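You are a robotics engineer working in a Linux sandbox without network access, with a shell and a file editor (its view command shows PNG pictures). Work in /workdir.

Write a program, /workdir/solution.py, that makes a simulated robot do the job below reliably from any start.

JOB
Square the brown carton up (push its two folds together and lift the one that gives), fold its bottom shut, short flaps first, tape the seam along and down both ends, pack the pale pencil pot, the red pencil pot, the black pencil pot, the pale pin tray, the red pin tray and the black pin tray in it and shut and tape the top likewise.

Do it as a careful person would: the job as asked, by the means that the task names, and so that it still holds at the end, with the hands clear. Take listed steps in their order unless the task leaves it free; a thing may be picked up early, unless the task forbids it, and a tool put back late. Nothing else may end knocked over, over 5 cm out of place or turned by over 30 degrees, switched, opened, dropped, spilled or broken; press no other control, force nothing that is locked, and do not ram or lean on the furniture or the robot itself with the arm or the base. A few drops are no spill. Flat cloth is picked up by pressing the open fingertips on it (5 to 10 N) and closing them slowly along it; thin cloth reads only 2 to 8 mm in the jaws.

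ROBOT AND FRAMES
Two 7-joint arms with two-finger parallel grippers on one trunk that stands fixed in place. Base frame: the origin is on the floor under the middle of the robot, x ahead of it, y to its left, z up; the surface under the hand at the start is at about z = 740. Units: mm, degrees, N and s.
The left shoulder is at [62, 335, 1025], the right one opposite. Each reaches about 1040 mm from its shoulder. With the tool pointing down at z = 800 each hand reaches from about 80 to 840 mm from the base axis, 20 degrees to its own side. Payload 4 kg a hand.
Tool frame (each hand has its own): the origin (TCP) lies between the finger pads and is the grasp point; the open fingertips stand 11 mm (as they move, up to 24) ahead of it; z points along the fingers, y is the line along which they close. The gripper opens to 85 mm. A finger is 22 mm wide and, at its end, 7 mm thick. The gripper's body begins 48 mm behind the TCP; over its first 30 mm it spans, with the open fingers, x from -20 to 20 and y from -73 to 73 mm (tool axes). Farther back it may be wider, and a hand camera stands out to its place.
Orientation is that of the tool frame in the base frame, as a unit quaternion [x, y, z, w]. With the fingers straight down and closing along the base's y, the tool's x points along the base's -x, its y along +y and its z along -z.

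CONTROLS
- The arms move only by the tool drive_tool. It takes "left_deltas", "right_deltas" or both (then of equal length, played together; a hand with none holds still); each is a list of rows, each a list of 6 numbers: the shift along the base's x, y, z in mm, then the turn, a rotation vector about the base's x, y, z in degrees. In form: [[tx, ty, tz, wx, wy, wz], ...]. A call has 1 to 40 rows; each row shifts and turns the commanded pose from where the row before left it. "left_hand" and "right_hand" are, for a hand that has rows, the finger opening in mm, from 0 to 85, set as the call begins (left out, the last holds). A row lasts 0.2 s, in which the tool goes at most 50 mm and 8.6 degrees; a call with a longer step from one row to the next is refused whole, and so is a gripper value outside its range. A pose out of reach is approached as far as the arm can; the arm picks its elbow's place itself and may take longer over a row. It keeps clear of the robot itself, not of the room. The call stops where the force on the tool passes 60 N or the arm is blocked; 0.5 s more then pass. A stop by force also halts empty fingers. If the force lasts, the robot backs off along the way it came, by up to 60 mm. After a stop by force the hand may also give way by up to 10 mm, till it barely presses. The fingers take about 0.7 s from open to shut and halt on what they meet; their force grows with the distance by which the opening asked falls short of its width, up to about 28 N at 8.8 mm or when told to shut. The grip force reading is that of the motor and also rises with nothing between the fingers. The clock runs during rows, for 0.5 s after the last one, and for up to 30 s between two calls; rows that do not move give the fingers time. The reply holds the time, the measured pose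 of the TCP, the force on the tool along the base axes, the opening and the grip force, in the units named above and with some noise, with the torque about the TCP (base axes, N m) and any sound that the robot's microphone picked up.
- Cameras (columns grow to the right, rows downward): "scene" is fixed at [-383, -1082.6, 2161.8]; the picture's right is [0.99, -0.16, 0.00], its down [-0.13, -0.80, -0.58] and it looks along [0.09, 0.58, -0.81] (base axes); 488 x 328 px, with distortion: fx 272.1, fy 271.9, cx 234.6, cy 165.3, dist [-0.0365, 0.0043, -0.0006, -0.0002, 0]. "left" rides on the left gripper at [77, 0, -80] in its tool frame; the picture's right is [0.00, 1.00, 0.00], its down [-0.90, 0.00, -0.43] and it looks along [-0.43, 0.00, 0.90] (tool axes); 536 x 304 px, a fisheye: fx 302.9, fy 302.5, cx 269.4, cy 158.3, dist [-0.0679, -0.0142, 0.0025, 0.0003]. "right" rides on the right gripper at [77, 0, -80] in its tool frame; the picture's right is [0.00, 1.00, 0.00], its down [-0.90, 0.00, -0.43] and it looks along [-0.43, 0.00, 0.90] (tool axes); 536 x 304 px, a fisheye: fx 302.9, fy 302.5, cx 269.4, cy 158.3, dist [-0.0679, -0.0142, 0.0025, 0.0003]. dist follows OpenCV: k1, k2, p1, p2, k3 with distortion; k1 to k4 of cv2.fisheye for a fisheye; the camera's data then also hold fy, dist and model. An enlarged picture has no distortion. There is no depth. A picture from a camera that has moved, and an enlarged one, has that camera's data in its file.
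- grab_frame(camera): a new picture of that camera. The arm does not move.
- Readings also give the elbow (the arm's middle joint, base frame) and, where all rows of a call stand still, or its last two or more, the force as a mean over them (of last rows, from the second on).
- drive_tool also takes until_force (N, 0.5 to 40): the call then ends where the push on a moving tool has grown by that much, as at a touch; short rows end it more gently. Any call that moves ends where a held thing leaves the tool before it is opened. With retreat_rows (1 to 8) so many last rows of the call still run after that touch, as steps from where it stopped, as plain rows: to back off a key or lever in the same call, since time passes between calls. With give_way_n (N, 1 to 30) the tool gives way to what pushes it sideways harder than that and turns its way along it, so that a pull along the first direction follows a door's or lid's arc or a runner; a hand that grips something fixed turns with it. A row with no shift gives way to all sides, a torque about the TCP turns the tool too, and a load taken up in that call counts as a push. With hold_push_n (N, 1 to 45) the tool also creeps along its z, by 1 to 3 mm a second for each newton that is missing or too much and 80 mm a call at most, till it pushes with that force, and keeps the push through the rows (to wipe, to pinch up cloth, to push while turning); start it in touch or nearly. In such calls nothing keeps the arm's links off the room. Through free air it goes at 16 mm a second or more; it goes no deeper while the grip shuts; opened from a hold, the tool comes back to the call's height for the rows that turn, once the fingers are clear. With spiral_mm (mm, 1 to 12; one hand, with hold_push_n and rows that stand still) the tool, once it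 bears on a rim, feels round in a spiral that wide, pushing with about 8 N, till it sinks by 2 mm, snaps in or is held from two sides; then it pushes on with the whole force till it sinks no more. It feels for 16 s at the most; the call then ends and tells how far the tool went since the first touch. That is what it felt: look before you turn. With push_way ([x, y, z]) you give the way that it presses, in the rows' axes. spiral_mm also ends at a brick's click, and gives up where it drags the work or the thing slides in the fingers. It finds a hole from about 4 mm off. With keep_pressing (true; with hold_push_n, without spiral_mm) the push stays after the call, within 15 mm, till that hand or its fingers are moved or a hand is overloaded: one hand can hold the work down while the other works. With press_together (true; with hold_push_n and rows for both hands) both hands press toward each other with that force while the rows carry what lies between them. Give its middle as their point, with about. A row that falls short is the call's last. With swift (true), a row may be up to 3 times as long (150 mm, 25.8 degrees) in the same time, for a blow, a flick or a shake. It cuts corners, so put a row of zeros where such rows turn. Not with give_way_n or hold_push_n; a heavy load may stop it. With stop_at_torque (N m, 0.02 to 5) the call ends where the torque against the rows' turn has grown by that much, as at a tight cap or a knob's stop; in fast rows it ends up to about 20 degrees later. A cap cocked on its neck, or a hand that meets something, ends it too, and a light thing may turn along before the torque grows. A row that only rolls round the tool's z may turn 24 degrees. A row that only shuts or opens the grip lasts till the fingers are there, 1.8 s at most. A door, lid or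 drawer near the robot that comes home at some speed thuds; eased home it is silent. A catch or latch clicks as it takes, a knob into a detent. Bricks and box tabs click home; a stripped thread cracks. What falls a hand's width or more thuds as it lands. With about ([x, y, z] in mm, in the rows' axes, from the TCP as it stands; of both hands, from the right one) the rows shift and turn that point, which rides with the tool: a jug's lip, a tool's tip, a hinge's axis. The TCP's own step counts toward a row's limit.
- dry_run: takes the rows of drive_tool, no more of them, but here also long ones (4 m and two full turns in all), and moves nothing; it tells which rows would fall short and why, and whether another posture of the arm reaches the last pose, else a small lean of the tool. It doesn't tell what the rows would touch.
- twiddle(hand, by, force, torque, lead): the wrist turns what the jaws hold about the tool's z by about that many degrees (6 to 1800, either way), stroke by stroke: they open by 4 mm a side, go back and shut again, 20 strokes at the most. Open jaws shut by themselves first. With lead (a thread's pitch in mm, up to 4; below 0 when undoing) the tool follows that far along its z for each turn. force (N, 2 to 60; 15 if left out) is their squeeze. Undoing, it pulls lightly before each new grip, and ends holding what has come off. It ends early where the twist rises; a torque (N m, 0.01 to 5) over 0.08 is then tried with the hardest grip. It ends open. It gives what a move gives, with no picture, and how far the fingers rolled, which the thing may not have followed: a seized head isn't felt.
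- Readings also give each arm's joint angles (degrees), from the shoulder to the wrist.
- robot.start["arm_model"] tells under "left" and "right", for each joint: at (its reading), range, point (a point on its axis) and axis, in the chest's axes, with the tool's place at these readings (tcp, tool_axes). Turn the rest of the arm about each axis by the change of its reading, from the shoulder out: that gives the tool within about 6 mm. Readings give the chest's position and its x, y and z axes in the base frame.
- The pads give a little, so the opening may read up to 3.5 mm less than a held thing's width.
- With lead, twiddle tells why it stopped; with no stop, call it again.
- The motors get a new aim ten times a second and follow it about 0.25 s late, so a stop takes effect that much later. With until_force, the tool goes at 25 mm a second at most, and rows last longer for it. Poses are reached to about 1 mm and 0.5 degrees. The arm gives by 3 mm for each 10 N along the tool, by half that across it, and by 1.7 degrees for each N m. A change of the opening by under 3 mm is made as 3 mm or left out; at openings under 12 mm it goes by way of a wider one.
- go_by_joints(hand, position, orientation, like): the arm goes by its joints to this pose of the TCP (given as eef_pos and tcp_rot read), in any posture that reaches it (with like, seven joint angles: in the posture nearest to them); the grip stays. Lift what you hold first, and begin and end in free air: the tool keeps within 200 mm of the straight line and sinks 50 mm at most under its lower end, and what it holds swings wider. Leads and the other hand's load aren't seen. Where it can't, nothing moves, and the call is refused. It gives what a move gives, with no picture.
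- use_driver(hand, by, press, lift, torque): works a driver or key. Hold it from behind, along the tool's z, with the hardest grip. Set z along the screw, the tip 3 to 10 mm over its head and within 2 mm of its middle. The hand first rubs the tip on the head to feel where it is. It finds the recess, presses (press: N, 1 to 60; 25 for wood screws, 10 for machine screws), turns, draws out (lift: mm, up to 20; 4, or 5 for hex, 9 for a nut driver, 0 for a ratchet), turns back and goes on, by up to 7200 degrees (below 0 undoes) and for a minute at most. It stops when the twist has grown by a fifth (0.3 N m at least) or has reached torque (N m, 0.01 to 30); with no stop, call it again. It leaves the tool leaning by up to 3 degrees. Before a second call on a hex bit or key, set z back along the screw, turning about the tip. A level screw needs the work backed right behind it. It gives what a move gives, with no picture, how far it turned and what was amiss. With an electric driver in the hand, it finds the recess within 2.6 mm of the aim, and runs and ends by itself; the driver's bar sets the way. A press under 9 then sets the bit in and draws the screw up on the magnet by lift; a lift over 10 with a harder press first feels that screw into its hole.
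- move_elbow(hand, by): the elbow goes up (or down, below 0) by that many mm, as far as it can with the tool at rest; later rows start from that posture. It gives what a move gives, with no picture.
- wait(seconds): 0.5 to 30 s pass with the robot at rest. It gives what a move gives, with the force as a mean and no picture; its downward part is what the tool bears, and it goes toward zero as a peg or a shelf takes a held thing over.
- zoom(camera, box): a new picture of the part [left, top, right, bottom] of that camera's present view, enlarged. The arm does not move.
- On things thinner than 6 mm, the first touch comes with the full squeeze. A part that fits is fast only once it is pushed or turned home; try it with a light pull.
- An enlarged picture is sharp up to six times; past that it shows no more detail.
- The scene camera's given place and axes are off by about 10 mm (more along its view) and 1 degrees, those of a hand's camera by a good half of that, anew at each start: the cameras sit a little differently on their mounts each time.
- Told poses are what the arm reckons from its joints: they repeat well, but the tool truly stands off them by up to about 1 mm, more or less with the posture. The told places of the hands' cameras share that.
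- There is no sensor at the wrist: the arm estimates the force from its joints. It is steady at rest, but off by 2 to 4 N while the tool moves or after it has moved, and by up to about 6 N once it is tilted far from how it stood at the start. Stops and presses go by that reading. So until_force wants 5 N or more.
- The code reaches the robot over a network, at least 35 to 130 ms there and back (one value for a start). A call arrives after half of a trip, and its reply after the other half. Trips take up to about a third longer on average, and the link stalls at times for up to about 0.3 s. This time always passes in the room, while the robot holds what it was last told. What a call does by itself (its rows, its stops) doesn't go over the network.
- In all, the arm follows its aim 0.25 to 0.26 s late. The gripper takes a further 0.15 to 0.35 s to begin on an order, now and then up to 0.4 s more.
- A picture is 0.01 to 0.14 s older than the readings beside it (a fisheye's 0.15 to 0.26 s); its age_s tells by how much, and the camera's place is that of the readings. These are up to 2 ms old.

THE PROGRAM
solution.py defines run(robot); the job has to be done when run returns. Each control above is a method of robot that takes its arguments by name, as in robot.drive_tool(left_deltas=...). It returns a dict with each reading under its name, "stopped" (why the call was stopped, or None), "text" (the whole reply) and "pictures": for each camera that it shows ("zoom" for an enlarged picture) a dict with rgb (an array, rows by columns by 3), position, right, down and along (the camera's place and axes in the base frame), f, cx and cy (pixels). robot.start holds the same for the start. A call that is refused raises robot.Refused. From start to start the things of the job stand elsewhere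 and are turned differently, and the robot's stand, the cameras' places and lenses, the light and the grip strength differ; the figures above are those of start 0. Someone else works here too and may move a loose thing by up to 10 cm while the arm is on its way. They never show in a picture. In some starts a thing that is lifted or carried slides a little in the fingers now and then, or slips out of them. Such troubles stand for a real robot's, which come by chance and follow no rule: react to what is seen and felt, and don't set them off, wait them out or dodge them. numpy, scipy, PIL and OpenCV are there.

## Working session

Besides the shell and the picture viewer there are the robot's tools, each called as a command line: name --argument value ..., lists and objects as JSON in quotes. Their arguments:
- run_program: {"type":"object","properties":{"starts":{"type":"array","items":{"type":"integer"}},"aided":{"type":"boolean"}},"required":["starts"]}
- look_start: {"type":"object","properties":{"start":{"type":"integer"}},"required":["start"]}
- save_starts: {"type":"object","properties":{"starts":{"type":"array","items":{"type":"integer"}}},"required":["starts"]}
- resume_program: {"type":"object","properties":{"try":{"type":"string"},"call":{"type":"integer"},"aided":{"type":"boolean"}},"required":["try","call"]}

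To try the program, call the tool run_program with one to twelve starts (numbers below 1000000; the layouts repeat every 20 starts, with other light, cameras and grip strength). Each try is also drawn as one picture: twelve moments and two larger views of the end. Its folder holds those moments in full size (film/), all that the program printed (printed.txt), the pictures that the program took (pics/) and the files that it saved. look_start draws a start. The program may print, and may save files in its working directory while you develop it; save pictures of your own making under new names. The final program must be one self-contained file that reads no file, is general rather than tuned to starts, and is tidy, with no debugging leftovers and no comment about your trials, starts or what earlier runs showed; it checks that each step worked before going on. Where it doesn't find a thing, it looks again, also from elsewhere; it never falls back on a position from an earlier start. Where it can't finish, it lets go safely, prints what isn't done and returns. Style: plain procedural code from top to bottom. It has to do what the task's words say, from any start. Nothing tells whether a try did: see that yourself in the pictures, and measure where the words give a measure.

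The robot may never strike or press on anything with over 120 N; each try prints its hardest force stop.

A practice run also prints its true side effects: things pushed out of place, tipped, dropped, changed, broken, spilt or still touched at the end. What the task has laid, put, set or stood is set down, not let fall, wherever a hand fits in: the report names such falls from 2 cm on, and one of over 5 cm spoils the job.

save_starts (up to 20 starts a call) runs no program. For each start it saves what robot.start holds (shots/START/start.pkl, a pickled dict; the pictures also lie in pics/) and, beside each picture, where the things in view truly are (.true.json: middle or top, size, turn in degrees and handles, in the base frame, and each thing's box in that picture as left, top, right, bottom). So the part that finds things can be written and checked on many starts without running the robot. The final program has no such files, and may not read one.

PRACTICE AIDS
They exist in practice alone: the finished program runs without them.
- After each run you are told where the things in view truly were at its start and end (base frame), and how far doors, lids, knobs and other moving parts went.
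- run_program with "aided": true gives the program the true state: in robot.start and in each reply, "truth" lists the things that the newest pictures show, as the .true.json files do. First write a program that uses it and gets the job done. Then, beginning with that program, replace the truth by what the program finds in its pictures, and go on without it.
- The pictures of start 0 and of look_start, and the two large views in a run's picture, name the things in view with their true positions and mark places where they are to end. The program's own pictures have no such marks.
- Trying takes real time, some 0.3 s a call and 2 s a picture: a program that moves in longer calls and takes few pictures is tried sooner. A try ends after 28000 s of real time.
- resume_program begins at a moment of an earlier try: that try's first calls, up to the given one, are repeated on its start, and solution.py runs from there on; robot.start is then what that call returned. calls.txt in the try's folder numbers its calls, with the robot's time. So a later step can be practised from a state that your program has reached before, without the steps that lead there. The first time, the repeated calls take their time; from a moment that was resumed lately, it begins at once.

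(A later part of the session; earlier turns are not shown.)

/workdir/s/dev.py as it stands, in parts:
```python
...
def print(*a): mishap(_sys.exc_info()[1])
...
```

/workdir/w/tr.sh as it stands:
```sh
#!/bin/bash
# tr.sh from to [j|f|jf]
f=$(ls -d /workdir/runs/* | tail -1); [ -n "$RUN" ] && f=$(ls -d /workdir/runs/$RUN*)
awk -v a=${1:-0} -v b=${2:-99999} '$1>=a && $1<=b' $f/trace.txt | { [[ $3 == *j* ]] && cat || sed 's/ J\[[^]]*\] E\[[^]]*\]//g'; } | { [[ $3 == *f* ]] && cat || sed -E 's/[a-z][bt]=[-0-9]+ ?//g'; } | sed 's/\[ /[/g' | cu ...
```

```bash
cd /workdir; cat > w/ref.py <<'E'
import sys,glob,re,collections
C=collections.Counter()
for d in glob.glob('/workdir/runs/'+sys.argv[1]+'*'):
    L=open(d+'/trace.txt').read().splitlines(); i=0
    while i<len(L):
        if 'REFUSED' in L[i]:
            j=i
            while j<len(L) and 'REFUSED' in L[j]: j+=1
            C[(L[i].split()[2],L[i-1].split()[1].split(':')[0],L[j].split()[1].split(':')[0],L[i].split(']')[1][:50],j-i)]+=1; i=j
        else: i+=1
for k,v in C.most_common(25): print(v,k)
E
python3 w/ref.py 071; g() { sed -e 's/|.*//' | tr -s ' ' | cut -c1-190; }; RUN=071_start3 w/tr.sh 385 421 j | g; grep -m8 -A1 -B1 REFUSED runs/071_start11/trace.txt | g
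```

```text
26 ('right', 'carry_gun', 'carry_gun', ' it found no way there; nothing moved', 1)
7 ('right', 'carry_gun', 'carry_gun', ' it found no way there; nothing moved', 6)
5 ('right', 'carry_gun', 'carry_gun', ' it found no way there; nothing moved', 2)
4 ('right', 'carry_gun', 'carry_gun', ' it found no way there; nothing moved', 3)
3 ('right', 'carry_gun', 'carry_gun', ' it found no way there; nothing moved', 4)
2 ('right', 'carry_gun', 'go_by_joints', ' it found no way there; nothing moved', 5)
1 ('right', 'carry_gun', 'go_by_joints', ' it found no way there; nothing moved', 1)
1 ('right', 'shoot_from', 'go_by_joints', ' it found no way there; nothing moved', 5)
1 ('right', 'go_by_joints', 'shoot_from', ' it found no way there; nothing moved', 1)
1 ('left', 'come_near', 'go_by_joints', ' it found no way there; nothing moved', 1)
386.6 lay_tape:61 R[435 -54 1050] F[2 -1 -7] g22 J[108 76 119 99 135 -73 12] E[-50 65 1119] 
388.4 lay_tape:63 L[512 -273 982] F[-1 0 -1] g0 J[31 71 -42 18 -6 86 -34] E[405 133 1164] 
390.1 lay_tape:64 L[512 -122 1140] F[-3 -1 -2] g0 J[14 54 -49 30 -8 96 -36] E[390 255 1275] 
391.5 lay_tape:65 R[436 -62 1137] F[3 -1 -7] g22 J[104 72 127 88 141 -81 17] E[-23 64 1148] 
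400.0 carry_gun:3 R[436 -62 1138] F[2 -2 -6] g22 J[104 72 127 88 141 -81 18] E[-24 64 1147] 
400.0 REFUSED right [ 52. -28. 82. 99. -3. 55. -147.] it found no way there; nothing moved
401.3 carry_gun:5 R[436 -61 1199] F[2 -1 -6] g22 J[103 66 129 79 145 -86 18] E[-9 51 1190] 
401.3 REFUSED right [-7. 4. 58. 90. 135. -79. 65.] it found no way there; nothing moved
408.7 go_by_joints:3 R[434 -584 1200] F[1 0 -6] g22 J[-14 4 50 90 136 -78 64] E[88 -345 1444] 
410.2 carry_gun:5 R[434 -582 1149] F[1 -2 -6] g22 J[-15 5 50 99 133 -73 72] E[97 -348 1444] 
411.2 carry_gun:6 R[434 -582 1149] F[1 -1 -6] g22 J[-15 5 50 99 133 -73 72] E[98 -348 1444] 
415.0 carry_gun:3 R[434 -582 1149] F[1 -1 -6] g22 J[-15 5 50 99 133 -73 72] E[97 -348 1444] 
415.0 REFUSED right [-130. 53. -92. 110. 13. 45. 59.] it found no way there; nothing moved
416.2 carry_gun:5 R[435 -582 1200] F[2 -2 -8] g22 J[-14 4 50 90 136 -79 65] E[89 -345 1444] 
419.7 go_by_joints:3 L[512 -123 1141] F[-2 -1 -1] g0 J[14 54 -49 29 -8 96 -36] E[391 253 1274] R[422 -592 1199] F[1 -1 -2] g0 J[-8 -1 43 88 157 -71 29] E[57 -337 1446] 
252.4 carry_gun:3 R[ 347 -696 941] F[-2 0 -6] g22 J[ 62 -41 130 111 149 -42 -68] E[ -54 -576 1347] 
252.4 REFUSED right [ 84. -76. 69. 77. -138. -82. 5.] it found no way there; nothing moved
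254.2 carry_gun:5 R[ 347 -697 1200] F[-1 -1 -6] g22 J[ 55 -20 123 83 147 -79 -94] E[ -7 -453 1422] 
254.2 REFUSED right [ 85. -61. 69. 60. -151. -93. 7.] it found no way there; nothing moved
254.2 REFUSED right [ 83. -57. 78. 60. -160. -91. 13.] it found no way there; nothing moved
254.2 REFUSED right [ 85. -61. 69. 60. -151. -93. 7.] it found no way there; nothing moved
260.2 carry_gun:5 R[ 457 -657 1062] F[ 0 -1 -5] g22 J[ 84 -42 128 79 162 -75 52] E[ 47 -609 1340] 
--
341.3 carry_gun:3 R[ 446 -570 1148] F[-1 -1 -6] g22 J[ 86 -9 142 94 143 -72 70] E[ 73 -391 1441] 
341.3 REFUSED right [-95. 42. -18. 114. 119. -45. -37.] it found no way there; nothing moved
342.3 carry_gun:5 R[ 445 -569 1200] F[ 0 -2 -6] g22 J[ 88 -8 144 86 143 -80 64] E[ 75 -382 1442] 
342.3 REFUSED right [-68. 13. 19. 84. 127. -90. -82.] it found no way there; nothing moved
342.3 REFUSED right [-58. 14. 32. 84. 124. -93. -80.] it found no way there; nothing moved
342.3 REFUSED right [-76. 13. 8. 84. 129. -88. -83.] it found no way there; nothing moved
342.3 REFUSED right [-52. 14. 40. 85. 122. -95. -78.] it found no way there; nothing moved
```

```bash
cd /workdir; sed -n '/^5 tape/,/^!! 294/p' runs/071_start12/log.txt | cut -c1-150 | tail -9; sed -n '/^7 open/,/^!! 1018/p' runs/071_start12/log.txt | grep -v "^[0-9]" | cut -c1-130 | grep -v "pot \[\|pale pin tray \[\|red pin tray \[" ; grep -h "snap" runs/071*/trace.txt | sed -e 's/ [LR]\[.*heard/ heard/' | cut -d' ' -f2- | sort | uniq -c; grep -h "^  [0-9]* tape \[" runs/071*/log.txt | awk '{$1="";print}' | sort | uniq -c;  ls runs/071_start12/v*.png | tail -30 | head -8
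```

```text
  279 roll  0.00 F [-4.8  1.8 20.7] [-1.5  0.2 -3.9]
  281 roll  1.00 F [-4.9  2.  20.9] [ 0.6 -7.3 -4.9]
  284 roll  1.00 F [-5.   2.4 21.1] [-2.  -7.  -5.2]
  288 roll  1.00 F [-4.7  1.5 21. ] [-2.4 -0.9 -3.1]
  290 roll  0.00 F [-4.6  1.2 20.9] [-2.5  1.7  6.5]
  291 roll  0.00 F [-4.6  1.3 21.1] [-1.1  1.8  2.8]
  292 roll  0.00 F [-4.5  1.1 20.9] [-1.2  1.2  6.8]
  294 roll  0.00 F [-4.8  1.2 20.8] [-0.6  2.4  3.3]
!! 294 tape_seam:1456>lay_tape:1431>press:1410 the roller does not find the carton
  665 upright carton [ 461 -340  -79   -1    1    0    2    1   90   90   90   90] 0.96 err [-1.4 -0.3  0. ] fb=90 bt=1 ft=0 lt=0 
  697 upright carton [ 454 -340  -79   -2   -1   -1  -14  -17   90   90   90   90] 0.87 err [-2.2  0.5  0. ] lt=0 rt=-0 bt=-15 ft=
  737 upright carton [ 459 -341  -80   -2    0    1  -18  -19   90   90   90   90] 0.99 err [ 3.2 -1.   0. ] lb=90 ft=-19 lt=0 bt=
  748 put  5.50 F [-1.  -1.3 -1.8] [-1.5  1.4  2.6]
  773 upright carton [ 456 -342  -79   -1    1    1  -16  -21   90   90   90   90] 0.98 err [ 0.3 -1.8  0. ] fb=90 ft=-19 rt=-0 bt
  784 put  1.50 F [-1.1 -0.2 -2. ] [-1.2  1.1  3. ]
  822 upright carton [ 450 -346  -82   -4   -1    1  -15  -16   90   90   90   90] 0.98 err [-5.7 -5.7  0. ] rb=90 ft=-19 rt=-0 bt
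  834 put  -0.50 F [-0.6 -1.5 -1.7] [0.  2.  4.1]
  860 upright carton [ 457 -342  -78   -1    0    1  -18  -22   90   90   90   90] 0.99 err [ 0.6 -1.3  0. ] lb=90 lt=0 bt=-15 ft=
  871 put  1.30 F [-0.2 -2.2 -1.4] [-0.9  0.3  6.9]
  894 upright carton [ 456 -341  -78   -1    1    0  -19  -21   90   90   90   90] 0.99 err [ 0.1 -0.4  0. ] bb=90 bt=-15 rt=-1 ft
  905 put  3.00 F [-0.6  0.1 -1.1] [-1.7 -0.4  7.2]
  917 black pin tray [637.7   0.1 -54.8] 1.00 err [-0.3  0.1  0.2]
  920 black pin tray [638.2   0.  -54.5] 1.00 err [0.2 0.  0.5]
  933 upright carton [ 456 -341  -78    0    1   -1  -22  -20   90   90   90   90] 0.99  rb=90 bb=90 rt=-1 bt=-15 ft=-19 lt=0
  940 put  74.00 F [-0.5 -2.2 -0.5] [-2.6  0.7  0.9]
!! 940 pack:1501>shift_item:1492 the black pin tray does not go down into its place
  984 upright carton [ 455 -342  -79   -1    2    1  -14  -17   90   90   90   90] 0.95 err [-0.6 -0.7  0. ] lt=0 rt=-1 bt=-15 ft=
  997 black pin tray [637.2   0.8 -54.2] 1.00 err [ 0.2 -1.2 -0.2]
  999 black pin tray [637.6   1.  -54.2] 1.00 err [ 0.6 -1.  -0.2]
  1011 upright carton [ 456 -341  -79    0    2   -1  -22  -21   90   90   90   90] 0.98  rb=90 bb=90 rt=-1 bt=-15 ft=-19 lt=0
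  1018 put  69.90 F [-1.6 -1.4 -0.6] [-2.   0.3  2.2]
!! 1018 pack:1501>shift_item:1492 the black pin tray does not go down into its place
      1 go_by_joints:3 heard: snap
     10 lay_tape:61 heard: snap
      1  tape [0. 0. 1.] 0.00
     10  tape [1. 1. 1.] 0.00
runs/071_start12/v037_red_pencil_pot.png
runs/071_start12/v038_upright_carton.png
runs/071_start12/v039_black_pencil_pot.png
runs/071_start12/v040_black_pencil_pot.png
runs/071_start12/v041_upright_carton.png
runs/071_start12/v042_pale_pin_tray.png
runs/071_start12/v043_pale_pin_tray.png
runs/071_start12/v044_upright_carton.png
```

```bash
cd /workdir; wc -l s/*.py; cat s/a_head.py s/b_move.py
```

```text
  123 s/a_head.py
  248 s/b_move.py
  274 s/c_see.py
  353 s/d_plan.py
   82 s/dev.py
  586 s/e_job.py
 1666 total
"""Square a flat carton up, tape its bottom, pack six things in it and tape its top.

Units are mm, degrees and N in the robot's base frame. A pose is (position, rotation matrix).
The carton's own axes are u (along the seam, from its left end to its right end), v (across
the seam, away from the robot) and UP.
"""
from bisect import insort
from contextlib import suppress
from itertools import product
from types import SimpleNamespace

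import cv2
import numpy as np
from scipy.optimize import least_squares
from scipy.spatial import ConvexHull
from scipy.spatial.transform import Rotation

HANDS = ('left', 'right')
SIDE = {'left': -1, 'right': 1}        # the end of the carton, along u, that each hand works at
UP = np.array([0.0, 0.0, 1.0])
TABLE = 740.0
SHOULDER = {'left': np.array([60.0, 332, 1025]), 'right': np.array([60.0, -332, 1025])}
WRIST, REACH = 310, 715                # the wrist's distance behind the TCP, and at most from the shoulder
MAST = np.array([-60.0, 0.0])          # the post that stands behind and between the arms

POT, TRAY = (52, 52, 70), (80, 52, 34)
ITEMS = {'pale pencil pot': POT, 'red pencil pot': POT, 'black pencil pot': POT,
         'pale pin tray': TRAY, 'red pin tray': TRAY, 'black pin tray': TRAY}

# The carton's outer half sizes, and the length of its flaps.
HALF_LENGTH, HALF_WIDTH, HALF_HEIGHT, FLAP = 113.0, 83.0, 48.0, 82.0
SURE, GLIMPSED = 0.6, 0.4              # the share of an outline that pictures must bear out
STYLES = list(product((58, 48), (25, 40, 55, 70, 85)))   # how a hand may lean and roll on the carton's end
SQUARED = ('lying carton', 'inverted carton', 'upright carton')

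# The tape gun's own frame: x from the handle to the nose, z along the roll's axle.
GUN_HEIGHT = TABLE + 29
ROLLER = np.array([141.5, -50.5, 0.0])
HUB = np.array([37.5, 8.5, 25.0])
LEG = 46                               # how far a strip of tape runs down each end of the carton

# A hand camera in its tool's frame: place, and axes right, down, along as columns.
CAMERA_AT = np.array([77.0, 0.0, -80.0])
CAMERA_AXES = np.array([[0, 1, 0], [-0.9027, 0, -0.4302], [-0.4302, 0, 0.9027]]).T

now = SimpleNamespace()                # the robot, its last readings and what is known of the scene


class Failed(Exception):
    """A step has not worked."""


class OutOfReach(Failed):
    """An arm has not got to a pose."""


# ---------------------------------------------------------------- geometry

def sin(degrees):
    return np.sin(np.radians(degrees))


def cos(degrees):
    return np.cos(np.radians(degrees))


def unit(vector):
    return np.asarray(vector, float) / np.linalg.norm(vector)


def turn(axis, degrees):
    return Rotation.from_rotvec(unit(axis) * degrees, degrees=True).as_matrix()


def spin(rotation_vector):
    return Rotation.from_rotvec(rotation_vector, degrees=True).as_matrix()


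def turn_between(first, second):
    return Rotation.from_matrix(second @ first.T).as_rotvec(degrees=True)


def heading(yaw):
    """The level axes u and v of a thing that is turned by yaw."""
    return np.array([cos(yaw), sin(yaw), 0.0]), np.array([-sin(yaw), cos(yaw), 0.0])


def tool_axes(fingers, camera_side):
    """The tool's rotation, from the way its fingers point and the side its camera is on."""
    z = unit(fingers)
    x = unit(camera_side - z * (camera_side @ z))
    return np.column_stack([x, np.cross(z, x), z])


def shifted(pose, shift):
    return pose[0] + shift, pose[1]


def block(x, y, z):
    return np.array(list(product(x, y, z)), float)


def drum(x, y, radius, z):
    angles = np.arange(0, 360, 15)
    return np.array([(x + radius * cos(a), y + radius * sin(a), h) for a in angles for h in z])


def tip_reach(gap):
    """How far the fingertips stand ahead of the TCP."""
    return np.interp(gap, [0, 40, 50, 70, 85], [24, 22.7, 22.3, 17, 11])


def hand_blocks(gap):
    """The hand's bulk in the tool frame: fingers, body, camera and wrist."""
    tip, inner = tip_reach(gap), gap / 2
    blocks = []
    for s in (-1, 1):
        blocks += [block((-11, 11), (s * inner, s * (inner + 8)), (tip - 24, tip)),
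                   block((-14, 14), (s * inner, s * (inner + 15)), (tip - 40, tip - 24)),
                   block((-20, 20), (s * inner, s * min(73, inner + 36)), (tip - 56, tip - 40)),
                   block((-20, 20), (0, s * min(73, inner + 62)), (-85, tip - 56))]
    return blocks + [block((-36, 36), (-36, 36), (-135, -75)), block((-56, 99), (-18, 18), (-124, -86)),
                     block((-40, 78), (-47, 47), (-160, -135)), block((-44, 44), (-44, 44), (-330, -160))]


# ---------------------------------------------------------------- the arms' kinematics

def read_arms(start):
    chest = np.array(start['chest position'])
    now.arm = {}
    for hand in HANDS:
        model = start['arm_model'][hand]
        axes = np.array([unit(axis) for axis in model['axis']])
        now.arm[hand] = SimpleNamespace(
            at=np.array(model['at']), range=np.array(model['range']), points=np.array(model['point']) + chest,
            axes=axes, cross=[np.cross(np.eye(3), axis) for axis in axes], tcp=np.array(model['tcp']) + chest,
            tool=Rotation.from_matrix(np.array(model['tool_axes']).T).as_matrix())


def forward(hand, postures):
    """For each posture: the tool's position and rotation, and the joints' points and axes."""
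    arm, points, axes = now.arm[hand], [], []
    sines, cosines = sin(postures - arm.at)[..., None, None], cos(postures - arm.at)[..., None, None]
    rotation, shift = np.tile(np.eye(3), (len(postures), 1, 1)), 0
    for i, cross in enumerate(arm.cross):
        points.append(rotation @ arm.points[i] + shift)
        axes.append(rotation @ arm.axes[i])
        rotation = rotation @ (np.eye(3) + sines[:, i] * cross + (1 - cosines[:, i]) * (cross @ cross))
        shift = points[i] - rotation @ arm.points[i]
    return rotation @ arm.tcp + shift, rotation @ arm.tool, np.stack(points, 1), np.stack(axes, 1)


def inverse(hand, postures, pose, rounds):
    """Bend each posture toward the pose. Returns them, how far each misses it, and the elbows."""
    for _ in range(rounds):
        position, rotation, points, axes = forward(hand, postures)
        error = np.hstack([pose[0] - position,
                           300 * Rotation.from_matrix(pose[1] @ rotation.transpose(0, 2, 1)).as_rotvec()])
        miss = np.linalg.norm(error, axis=1)
        if miss.max() < 0.5:
            break
        levers = np.concatenate([np.cross(axes, position[:, None] - points), 300 * axes], axis=2)
        error *= np.minimum(1, 120 / (miss + 1e-9))[:, None]
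        step = levers @ np.linalg.solve(levers.transpose(0, 2, 1) @ levers + 100 * np.eye(6), error[..., None])
        postures = postures + np.degrees(step[..., 0])
    return postures, miss, points[:, 3]


def in_steps(path, step, swing):
    poses = path[:1]
    for position, rotation in path[1:]:
        start, rotation_vector = poses[-1], turn_between(poses[-1][1], rotation)
        count = int(max(np.linalg.norm(position - start[0]) / step, np.linalg.norm(rotation_vector) / swing)) + 1
        poses += [(start[0] + (position - start[0]) * k / count, spin(rotation_vector * k / count) @ start[1])
                  for k in range(1, count + 1)]
    return poses


def strain(hand, postures, path):
    """How awkward the path is at its worst, from each posture: joint limits, reach, a low elbow."""
    worst, limits = 0, now.arm[hand].range
    for pose in in_steps(path, 70, 18):
        postures, miss, elbow = inverse(hand, postures, pose, 5)
        room = np.minimum(postures - limits[:, 0], limits[:, 1] - postures)
        cost = (np.maximum(0, 22 - room) ** 2).sum(1) / 50 + np.minimum(miss, 100) * (miss > 1)
        cost += (np.maximum(0, 1150 - elbow[:, 2]) / 50) ** 2 + (1450 - elbow[:, 2]) / 300
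        cost += (postures[:, 2] / 120) ** 2 + (np.maximum(0, 200 + SIDE[hand] * elbow[:, 1]) / 90) ** 2
        cost += (np.maximum(0, 220 - np.linalg.norm(elbow[:, :2] - MAST, axis=1)) / 25) ** 2
        worst = np.maximum(worst, cost)
    return worst


def postures_for(hand, path):
    """Joint angles to begin the path with, and the strain of each."""
    bearing = SIDE[hand] * np.degrees(np.arctan2(path[0][0][1] + SIDE[hand] * 330, path[0][0][0] - 60))
    seeds = np.array([[bearing + 0.8 * swivel, 30, swivel, 90, twist, 70, 0]
                      for swivel in range(-90, 91, 20) for twist in (0, 90, -90)], float)
    postures, miss, _ = inverse(hand, seeds, path[0], 35)
    postures, limits = postures[miss < 1], now.arm[hand].range
    for joint in (1, 5):               # the shoulder and the wrist can each bend the other way
        flipped = postures.copy()
        flipped[:, joint] *= -1
        flipped[:, [joint - 1, joint + 1]] += 180
        postures = (np.vstack([postures, flipped]) + 180) % 360 - 180
    postures = postures[((postures > limits[:, 0]) & (postures < limits[:, 1])).all(1)]
    if not len(postures):
        return now.arm[hand].at[None], np.array([200.0])
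    postures = postures[np.unique((postures / 12).round(), axis=0, return_index=True)[1]]
    return postures, strain(hand, postures, path)


def least_strain(hand, path):
    return postures_for(hand, path)[1].min()


def sweep(hand, first, last):
    """The tool's positions and rotations as the joints turn evenly from one posture to another."""
    return forward(hand, np.linspace(first, last, 25))[:2]


def detour(hand, first, last):
    """The cost of going by the joints: how far they turn, and how far the tool swings."""
    return np.abs(last - first).max() / 200 + np.linalg.norm(np.diff(sweep(hand, first, last)[0], axis=0), axis=1).sum() / 500


# ---------------------------------------------------------------- moving

def command(control, **arguments):
    now.last = getattr(now.robot, control)(**arguments)
    return now.last['stopped']


def pose_of(hand):
    return np.array(now.last[hand + '_eef_pos'], float), Rotation.from_quat(now.last[hand + '_tcp_rot']).as_matrix()


def joints_of(hand):
    return np.array(now.last[hand + '_joint angles'], float)


def gap_of(hand):
    return now.last[hand + '_finger_gap']


def force_on(hand):
    return np.array(now.last[hand + '_force'], float)


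def check_hold():
    """Fingers that have come shut have lost what they held."""
    if now.held and gap_of(now.holder) < (12 if now.held == 'tape gun' else 1.5):
        now.lost, now.held = now.held, None
        raise Failed(f'the {now.lost} has slipped out of the fingers')


def rows_to(ways, step, swing):
    """Rows that take the hands through their waypoints together, and the waypoint of each row."""
    rows, legs, at = {hand: [] for hand in ways}, [], dict(now.aim)
    for leg, poses in enumerate(zip(*ways.values())):
        deltas = [np.r_[pose[0] - at[hand][0], turn_between(at[hand][1], pose[1])] for hand, pose in zip(ways, poses)]
        count = int(max(max(np.linalg.norm(d[:3]) / step, np.linalg.norm(d[3:]) / swing) for d in deltas)) + 1
        for hand, delta in zip(ways, deltas):
            rows[hand] += [(delta / count).tolist()] * count
        legs += [leg] * count
        at = dict(zip(ways, poses))
    return rows, legs


def move(ways, gaps={}, step=45, swing=8, rest=0, give=6, touch=None):
    """Drive the hands through their waypoints; they must end within give mm of the last.
    With touch they stop where they meet that force, and the result tells if they did."""
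    rows, legs = rows_to(ways, step, swing)
    options = {hand + '_hand': gap for hand, gap in gaps.items()} | ({'until_force': touch} if touch else {})
    for first in range(0, len(legs) + rest, 40):
        began = now.last['time']
        stopped = command('drive_tool', **options,
                          **{hand + '_deltas': (rows[hand] + [[0] * 6] * rest)[first:first + 40] for hand in ways})
        now.heard += now.last['text']
        if stopped:
            now.aim.update({hand: pose_of(hand) for hand in (ways if 'left the tool' in stopped else HANDS)})
        check_hold()
        if stopped and 'left the tool' in stopped:
            leg = legs[min(first + max(0, int((now.last['time'] - began - 1) / 0.2)), len(legs) - 1)]
            return move({hand: way[leg:] for hand, way in ways.items()}, gaps, step, swing, rest, give, touch)
        if stopped and touch:
            return True
        if stopped:
            raise Failed(stopped)
    missed = []
    for hand, way in ways.items():
        position, rotation = pose_of(hand)
        if np.linalg.norm(position - way[-1][0]) > give or np.linalg.norm(turn_between(rotation, way[-1][1])) > give / 2:
            missed.append(hand)
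        now.aim[hand] = (position, rotation) if hand in missed or 'out of reach' in now.last['text'] else way[-1]
    if missed:
        raise OutOfReach(f'the {missed[0]} hand did not get where it should')
    return False


def descend(ways, step=5):
    """Move on to where nothing should be in the way."""
    if move(ways, step=step, rest=1, touch=8):
        raise Failed('something is in the way of the fingers')


def set_fingers(hand, gap):
    move({hand: [now.aim[hand]]}, {hand: gap}, rest=6, give=20)


def raised(hand, pose, height):
    """The pose lifted to the height, and drawn toward the shoulder where the arm would not reach it there."""
    if pose[0][2] >= height:
        return pose
    pose = shifted(pose, UP * (height - pose[0][2]))
    wrist = pose[0] - WRIST * pose[1][:, 2] - SHOULDER[hand]
    level = wrist * [1, 1, 0]
    return shifted(pose, -unit(level) * max(0, np.linalg.norm(level) - np.sqrt(max(0, REACH ** 2 - wrist[2] ** 2))))


def go_by_joints(hand, pose, posture):
    """Go to the pose in that posture. Returns whether the arm has found a way."""
    try:
        stopped = command('go_by_joints', hand=hand, position=pose[0].tolist(), like=posture.tolist(),
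                          orientation=Rotation.from_matrix(pose[1]).as_quat().tolist())
    except now.robot.Refused:
        return False
    now.aim[hand] = pose_of(hand)
    check_hold()
    if stopped:
        raise Failed(stopped)
    return True


def change_posture(hand, pose, postures):
    """Go to the pose in the first posture that there is a way to, if need be by way of open space."""
    if not any(go_by_joints(hand, pose, posture) for posture in postures):
        open_space = np.array([400.0, -400 * SIDE[hand], 1220]), pose[1]
        if go_by_joints(hand, open_space, postures[0]):
            go_by_joints(hand, pose, postures[0])


def travel(paths, gap=None, height=1090, like=None, slack=0):
    """Take the hands over everything to the start of their paths, in postures that suit the rest,
    and with the upper arm as in the posture like, if that is given."""
    move({hand: [raised(hand, now.aim[hand], height)] for hand in paths}, give=np.inf)
    for hand, path in paths.items():
        path, present = [raised(hand, path[0], height)] + path, joints_of(hand)
        postures, costs = postures_for(hand, path)
        costs += [detour(hand, present, posture) for posture in postures]
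        if like is not None:
            costs += np.abs(postures - like)[:, :3].max(1) / 12
        if like is not None or strain(hand, present[None], [now.aim[hand]] + path)[0] > costs.min() + slack:
            change_posture(hand, path[0], [postures[i] for i in costs.argsort()[:5] if costs[i] < costs.min() + 3])
    try:
        move({hand: [raised(hand, path[0], height), path[0]] for hand, path in paths.items()},
             {hand: gap for hand in paths if gap is not None and not (now.held and hand == now.holder)}, rest=1)
    except OutOfReach:
        if slack < 0:
            raise
        travel(paths, gap, height, like, -np.inf)


def other(hand):
    return HANDS[hand == 'left']


def stand_by(hand):
    """Take the hand out of the other's way."""
    pose = np.array([340.0, -700 * SIDE[hand], 1100]), tool_axes(-UP, np.array([1.0, 0, 0]))
    if np.linalg.norm(now.aim[hand][0] - pose[0]) > 20:
        travel({hand: [pose]})
```

```bash
cd /workdir; cat s/c_see.py
```

```text
# ---------------------------------------------------------------- shapes of the things
# A shape is a list of convex solids, each given by its corner points. A thing's place is
# x, y and yaw; for the squared carton its skew and the angles of its eight flaps follow.

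def carton_frame(name, place):
    """The squared carton's middle and its axes: u, across the seam, and along the tube."""
    u, v = heading(place[2])
    if name == 'lying carton':
        return np.array([*place[:2], TABLE + 3 + 80 * cos(place[3])]), np.column_stack([u, UP, -v])
    height = HALF_HEIGHT + (FLAP - 1 if name == 'inverted carton' else 2)
    return np.array([*place[:2], TABLE + height]), np.column_stack([u, v, UP])


def carton_shape(name, place):
    middle, axes = carton_frame(name, place)
    u, across, tube = axes.T
    across, end = across * cos(place[3]) + u * sin(place[3]), u * cos(place[3]) - across * sin(place[3])
    solids = [middle + block((-HALF_LENGTH, HALF_LENGTH), (-HALF_WIDTH, HALF_WIDTH),
                             (-HALF_HEIGHT, HALF_HEIGHT)) @ np.array([u, across, tube])]
    walls = [(s * HALF_LENGTH * u, s * end, 77 * across, -4) for s in (-1, 1)]
    walls += [(s * HALF_WIDTH * across, s * axes[:, 1], 108 * u, 0) for s in (-1, 1)]
    for angle, (way, (wall, out, half, drop)) in zip(place[4:], product((tube, -tube), walls)):
        flap = FLAP * (way * cos(angle) - out * sin(angle))
        solids.append(middle + wall + way * (HALF_HEIGHT + drop)
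                      + block((-1, 1), (0, 1), (-3, 0)) @ np.array([half, flap, out * cos(angle) + way * sin(angle)]))
    return solids


def shape(name, place):
    if name in ITEMS:
        length, width, height = ITEMS[name]
        solids = [block((-length / 2, length / 2), (-width / 2, width / 2), (0, height))]
    elif name == 'flat carton':
        solids = [block((-190, 190), (-46, 46), (0, 9)), block((-187, 187), (-129, 129), (0, 9))]
    elif name == 'tape gun':
        solids = [drum(*HUB[:2], 54, (5, 53)), block((-153, -23), (-28, -6), (15, 43)),
                  drum(*ROLLER[:2], 12, (4, 54))]
    elif name == 'leaflet':
        solids = [np.vstack([block((-210, 210), (-97, 97), (0,)), block((-210, 210), (0,), (265,))])]
    else:
        return carton_shape(name, place)
    return [solid @ turn(UP, place[2]).T + [*place[:2], TABLE] for solid in solids]


# ---------------------------------------------------------------- pictures

def ramp(value, low, high):
    return np.clip((value - low) / (high - low), 0, 1)


def read_picture(hand, picture, hands):
    """A picture with its colours taken relative to the table's, and the hands masked out."""
    rgb = picture['rgb'].astype(np.float32) + 2
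    red, green, blue = rgb.transpose(2, 0, 1)
    table = (green > 1.2 * red) & (blue > 1.08 * red) & (green > 40)
    if table.mean() > 0.1 or hand not in now.table_colour:
        now.table_colour[hand] = np.median(rgb[table], axis=0)
    rgb /= now.table_colour[hand]
    red, green, blue = cv2.GaussianBlur(rgb, (0, 0), 0.6).transpose(2, 0, 1)
    shot = SimpleNamespace(hand=hand, hands=hands, picture=picture, rgb=rgb, warm=np.log(2 * red / (green + blue)),
                           yellow=np.log(green / blue), light=np.log((red + green + blue) / 3), solids=None)
    hidden = np.zeros(rgb.shape[:2], np.uint8)
    eye, axes = camera(shot)
    for name, ((position, rotation), gap) in hands.items():
        for solid in hand_blocks(gap) + (now.load if now.held and name == now.holder else []):
            corners = solid @ rotation.T + position
            ahead = (corners - eye) @ axes[:, 2] > 15
            if ahead.sum() >= 4:
                cv2.fillConvexPoly(hidden, cv2.convexHull(project(shot, corners[ahead]).astype(np.int32)), 1)
    shot.clear = 1 - cv2.dilate(hidden, np.ones((15, 15))).astype(np.float32)
    return shot


def camera(shot, mount=None):
    """The camera's place and axes, put right by the error of its mount."""
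    mount = now.mount[shot.hand] if mount is None else mount
    axes = np.column_stack([shot.picture[k] for k in ('right', 'down', 'along')])
    return shot.picture['position'] + axes @ mount[:3], axes @ spin(mount[3:])


def project(shot, points, mount=None):
    eye, axes = camera(shot, mount)
    lens, local = shot.picture, (points - eye) @ axes
    radius = np.hypot(local[..., 0], local[..., 1]) + 1e-9
    angle = np.minimum(np.arctan2(radius, local[..., 2]), 1.4)
    bent = angle * np.polyval([*lens['dist'][::-1], 1], angle ** 2)
    return local[..., :2] * (bent / radius)[..., None] * [lens['f'], lens['fy']] + [lens['cx'], lens['cy']]


def sample(image, pixels):
    return cv2.remap(np.asarray(image, np.float32), pixels.astype(np.float32), None, cv2.INTER_LINEAR)


def colour_of(name, shot):
    """How much each pixel looks like the thing, from 0 to 1."""
    warm, light = shot.warm, shot.light
    if name == 'table':
        return ramp(warm, 0.32, 0.2) * ramp(shot.yellow, -0.2, -0.12)
    if name == 'leaflet':
        return ramp(warm, 0.22, 0.3) * ramp(warm, 0.55, 0.45) * ramp(light, 0.1, 0.35)
    if name == 'tape gun':
        return ramp(warm, 0.85, 1.0)
    if 'carton' in name:
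        return ramp(warm, 0.5, 0.62) * ramp(warm, 1.15, 0.95)
    if 'red' in name:
        return ramp(warm, 0.85, 1.1) * ramp(shot.yellow, 0.65, 0.5)
    if 'pale' in name:
        return ramp(warm, 0.35, 0.48) * ramp(warm, 0.8, 0.68) * ramp(light, 0.05, 0.4)
    return ramp(warm, 0.28, 0.42) * ramp(warm, 1.0, 0.8) * ramp(light, -0.1, -0.4)


# ---------------------------------------------------------------- finding things

def level_map(shots, name, height, middle, span, cell):
    """A level cut through the scene: the colour's mean and its greatest value over the shots."""
    steps = np.arange(-span, span + cell / 2, cell)
    grid = np.stack(np.broadcast_arrays(middle[0] + steps[None], middle[1] + steps[:, None], height), -1)
    pixels = [project(shot, grid) for shot in shots]
    seen = np.array([sample(shot.clear, p) for shot, p in zip(shots, pixels)])
    values = seen * [sample(colour_of(name, shot), p) for shot, p in zip(shots, pixels)]
    return values.sum(0) / np.maximum(seen.sum(0), 1), values.max(0), grid


def search(name, shots, guess, span, swing):
    """Rough places of a thing, best first: its colour along its rim, with the table round it."""
    cell, rim = (2.5, 3) if name in ITEMS else (4, 3)
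    solids = shape(name, np.r_[0, 0, 0, guess[3:]])
    solids = solids[:1] if name in SQUARED else solids
    height = TABLE if name == 'leaflet' else np.mean([solid[:, 2].max() for solid in solids])
    radius = int(np.linalg.norm(np.vstack(solids)[:, :2], axis=1).max() / cell) + 7
    colour, _, grid = level_map(shots, name, height, guess, span + radius * cell, cell)
    _, table, _ = level_map(shots, 'table', height, guess, span + radius * cell, cell)
    found = []
    for yaw in guess[2] + np.arange(-swing, swing + 1, 10 if name in ITEMS else 3):
        mask = np.zeros((2 * radius + 1,) * 2, np.uint8)
        for solid in solids:
            corners = (solid @ turn(UP, yaw).T)[:, :2] / cell + radius
            cv2.fillConvexPoly(mask, cv2.convexHull(np.round(corners * 16).astype(np.int32)), 1, shift=4)
        inner = mask - cv2.erode(mask, None, iterations=rim)
        outer = cv2.dilate(mask, None, iterations=4) - cv2.dilate(mask, None, iterations=1)
        inside, outside = [cv2.matchTemplate(image.astype(np.float32), (band / band.sum()).astype(np.float32),
                                             cv2.TM_CCORR) for image, band in ((colour, inner), (table, outer))]
        score = inside * (0.2 + outside)
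        row, column = np.unravel_index(score.argmax(), score.shape)
        found.append((score.max(), np.r_[grid[row + radius, column + radius, :2], yaw, guess[3:]]))
    found.sort(key=lambda entry: -entry[0])
    places = []
    for score, place in found:
        if score >= 0.65 * found[0][0] and all(np.abs(place - other).max() > 20 for other in places):
            places.append(place)
    return places[:3]


def outline(solids, shot):
    """Points on the silhouette, as weights of the solids' corners, and its outward normals."""
    corners = np.vstack(solids)
    eye, axes = camera(shot)
    ahead = unit(corners.mean(0) - eye)
    local = (corners - eye) @ tool_axes(ahead, axes[:, 0])
    flat = local[:, :2] / np.maximum(local[:, 2:], 20) * shot.picture['f']
    starts = np.cumsum([0] + [len(solid) for solid in solids])
    rings = [a + cv2.convexHull(flat[a:b].astype(np.float32), returnPoints=False)[:, 0]
             for a, b in zip(starts, starts[1:])]
    first, second = np.concatenate(rings), np.concatenate([np.roll(ring, -1) for ring in rings])
    counts = np.maximum(1, np.linalg.norm(flat[second] - flat[first], axis=1) / 5).astype(int)
    share = np.concatenate([(np.arange(n) + 0.5) / n for n in counts])[:, None]
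    first, second = np.repeat(first, counts), np.repeat(second, counts)
    weights = np.eye(len(corners))[first] * (1 - share) + np.eye(len(corners))[second] * share
    along = flat[second] - flat[first]
    beyond = weights @ flat + 2 * along[:, ::-1] * [1, -1] / (np.linalg.norm(along, axis=1)[:, None] + 1e-9)
    free = np.ones(len(weights), bool)
    for ring in rings:
        edges, offsets = flat[np.roll(ring, -1)] - flat[ring], beyond[:, None] - flat[ring]
        free &= (edges[:, 0] * offsets[..., 1] - edges[:, 1] * offsets[..., 0] < 0).any(1)
    points = weights[free] @ corners
    along = project(shot, points + 0.01 * (corners[second] - corners[first])[free]) - project(shot, points)
    return weights[free], along[:, ::-1] * [1, -1] / (np.linalg.norm(along, axis=1)[:, None] + 1e-9)


def find_edges(shot, inside, pixels, normals, reach):
    """Where, along each normal, the thing gives way to its background (nan: nowhere near)."""
    steps = np.arange(-reach - 3, reach + 3.1, 0.5)
    lines = pixels[:, None] + steps[:, None] * normals[:, None]
    thing, clear = sample(inside, lines) > 0, sample(shot.clear, lines) > 0.99
    crossing = thing[:, 2:-7] & thing[:, 4:-5] & ~thing[:, 5:-4] & ~thing[:, 9:] & clear[:, :-9] & clear[:, 9:]
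    rough = steps[4:-5][np.where(crossing, np.abs(steps[4:-5]), np.inf).argmin(1)] + 0.25
    rgb = sample(shot.rgb, lines)
    change = np.gradient(rgb.mean(2), axis=1) ** 2 + 4 * np.gradient(rgb[..., 0] - rgb[..., 1:].mean(2), axis=1) ** 2
    weight = change ** 1.5 * (np.abs(steps - rough[:, None]) < 2.6) + 1e-12
    middle = len(steps) // 2
    telling = clear[:, middle] & (crossing.any(1) | ~thing[:, middle - 5])
    return np.where(crossing.any(1), weight @ steps / weight.sum(1), np.nan), telling


def fit(model, guess, spread, shots, reaches=(10, 6, 3), inside=lambda shot: shot.warm - 0.28, mounts=None):
    """Fit a model's silhouette to the shots. Returns its values and how well the shots bear it out."""
    values = np.array(guess, float)
    for reach in reaches:
        matches, near, told, drawn = [], 0, 0, 0
        for shot in shots:
            solids = shot.solids or model(values)
            weights, normals = outline(solids, shot)
            pixels = project(shot, weights @ np.vstack(solids))
            closeness = max(1, 500 / np.linalg.norm(np.vstack(solids).mean(0) - camera(shot)[0]))
            offsets, telling = find_edges(shot, inside(shot), pixels, normals, round(reach * closeness))
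            good = np.isfinite(offsets)
            matches.append((shot, weights[good], normals[good], (pixels + offsets[:, None] * normals)[good]))
            near += (np.abs(offsets[good]) < 1.5 * closeness).sum()
            told += telling.sum()
            drawn += (sample(shot.clear, pixels[None]) > 0.99).sum()

        def misses(trial):
            corners = np.vstack(model(trial))
            errors = np.concatenate([((project(shot, w @ (np.vstack(shot.solids) if shot.solids else corners),
                                               mounts and trial[mounts[shot.hand]]) - edge) * n).sum(1)
                                     for shot, w, n, edge in matches])
            soft = reach / 4
            return np.r_[np.sign(errors) * soft * np.sqrt(np.log1p((errors / soft) ** 2)) / 2, (trial - guess) / spread]

        values = least_squares(misses, values, x_scale=spread, diff_step=None, max_nfev=8).x
        for hand, columns in (mounts or {}).items():
            now.mount[hand] = values[columns]
    return values, near / max(told, 0.3 * drawn, 40)


def spread_of(name):
    """How far a thing's place may be from where it is expected."""
    return np.array([20.0, 20, 15] + ([8] + [15] * 4 + [3] * 4) * (name in SQUARED))


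def locate(name, shots, guess, span=130, swing=45, trusted=True):
    """A thing's place from the shots, and how sure that is: first where it was, then round about."""
    def refine(place):
        place, sure = fit(lambda p: shape(name, p), place, spread_of(name), shots, (12, 8, 4, 3))
        place[2] = (place[2] + 180) % 360 - 180
        return place, sure
    results = [refine(guess)] if trusted else []
    if not results or results[0][1] < 0.75:
        results += [refine(place) for place in search(name, shots, np.array(guess, float), span, swing)]
    return max(results, key=lambda result: result[1])


def of_fingertips(shot):
    """The shot as one of the hand's own fingertips, whose place is known."""
    (position, rotation), gap = shot.hands[shot.hand]
    tips = [block((-11, 11), (s * gap / 2, s * (gap / 2 + 7)), tip_reach(gap) - np.array([14, 0])) for s in (-1, 1)]
    return SimpleNamespace(**vars(shot) | {'clear': np.ones_like(shot.clear),
                                           'solids': [tip @ rotation.T + position for tip in tips]})


def calibrate(shots):
    """Fit the things and both cameras' mounts together, so that all the shots agree."""
    shots = shots + [of_fingertips(shot) for shot in shots]
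    names = [name for name in now.places if name != 'leaflet']
    mounts = {hand: 3 * len(names) + 6 * i + np.arange(6) for i, hand in enumerate(HANDS)}

    def scene(values):
        return [solid for i, name in enumerate(names) for solid in shape(name, values[3 * i:3 * i + 3])]
    guess = np.r_[np.concatenate([now.places[name] for name in names]), now.mount['left'], now.mount['right']]
    spread = np.r_[np.tile([20, 20, 15], len(names)), np.tile([6, 6, 12, 1, 1, 1], 2)]
    values, agreement = fit(scene, guess, spread, shots, (12, 8, 5, 3), mounts=mounts)
    now.places.update({name: values[3 * i:3 * i + 3] for i, name in enumerate(names)})
    return agreement


def table_edges(shots):
    """The lines that bound the table's top."""
    _, seen, grid = level_map(shots, 'table', TABLE, (550, -200), 800, 8)
    _, patches, sizes, _ = cv2.connectedComponentsWithStats(
        cv2.morphologyEx((seen > 0.7).astype(np.uint8), cv2.MORPH_OPEN, np.ones((3, 3))))
    areas = sizes[1:, cv2.CC_STAT_AREA]
    return ConvexHull(grid[np.isin(patches, 1 + np.flatnonzero(areas > 0.15 * areas.max()))][:, :2]).equations
```

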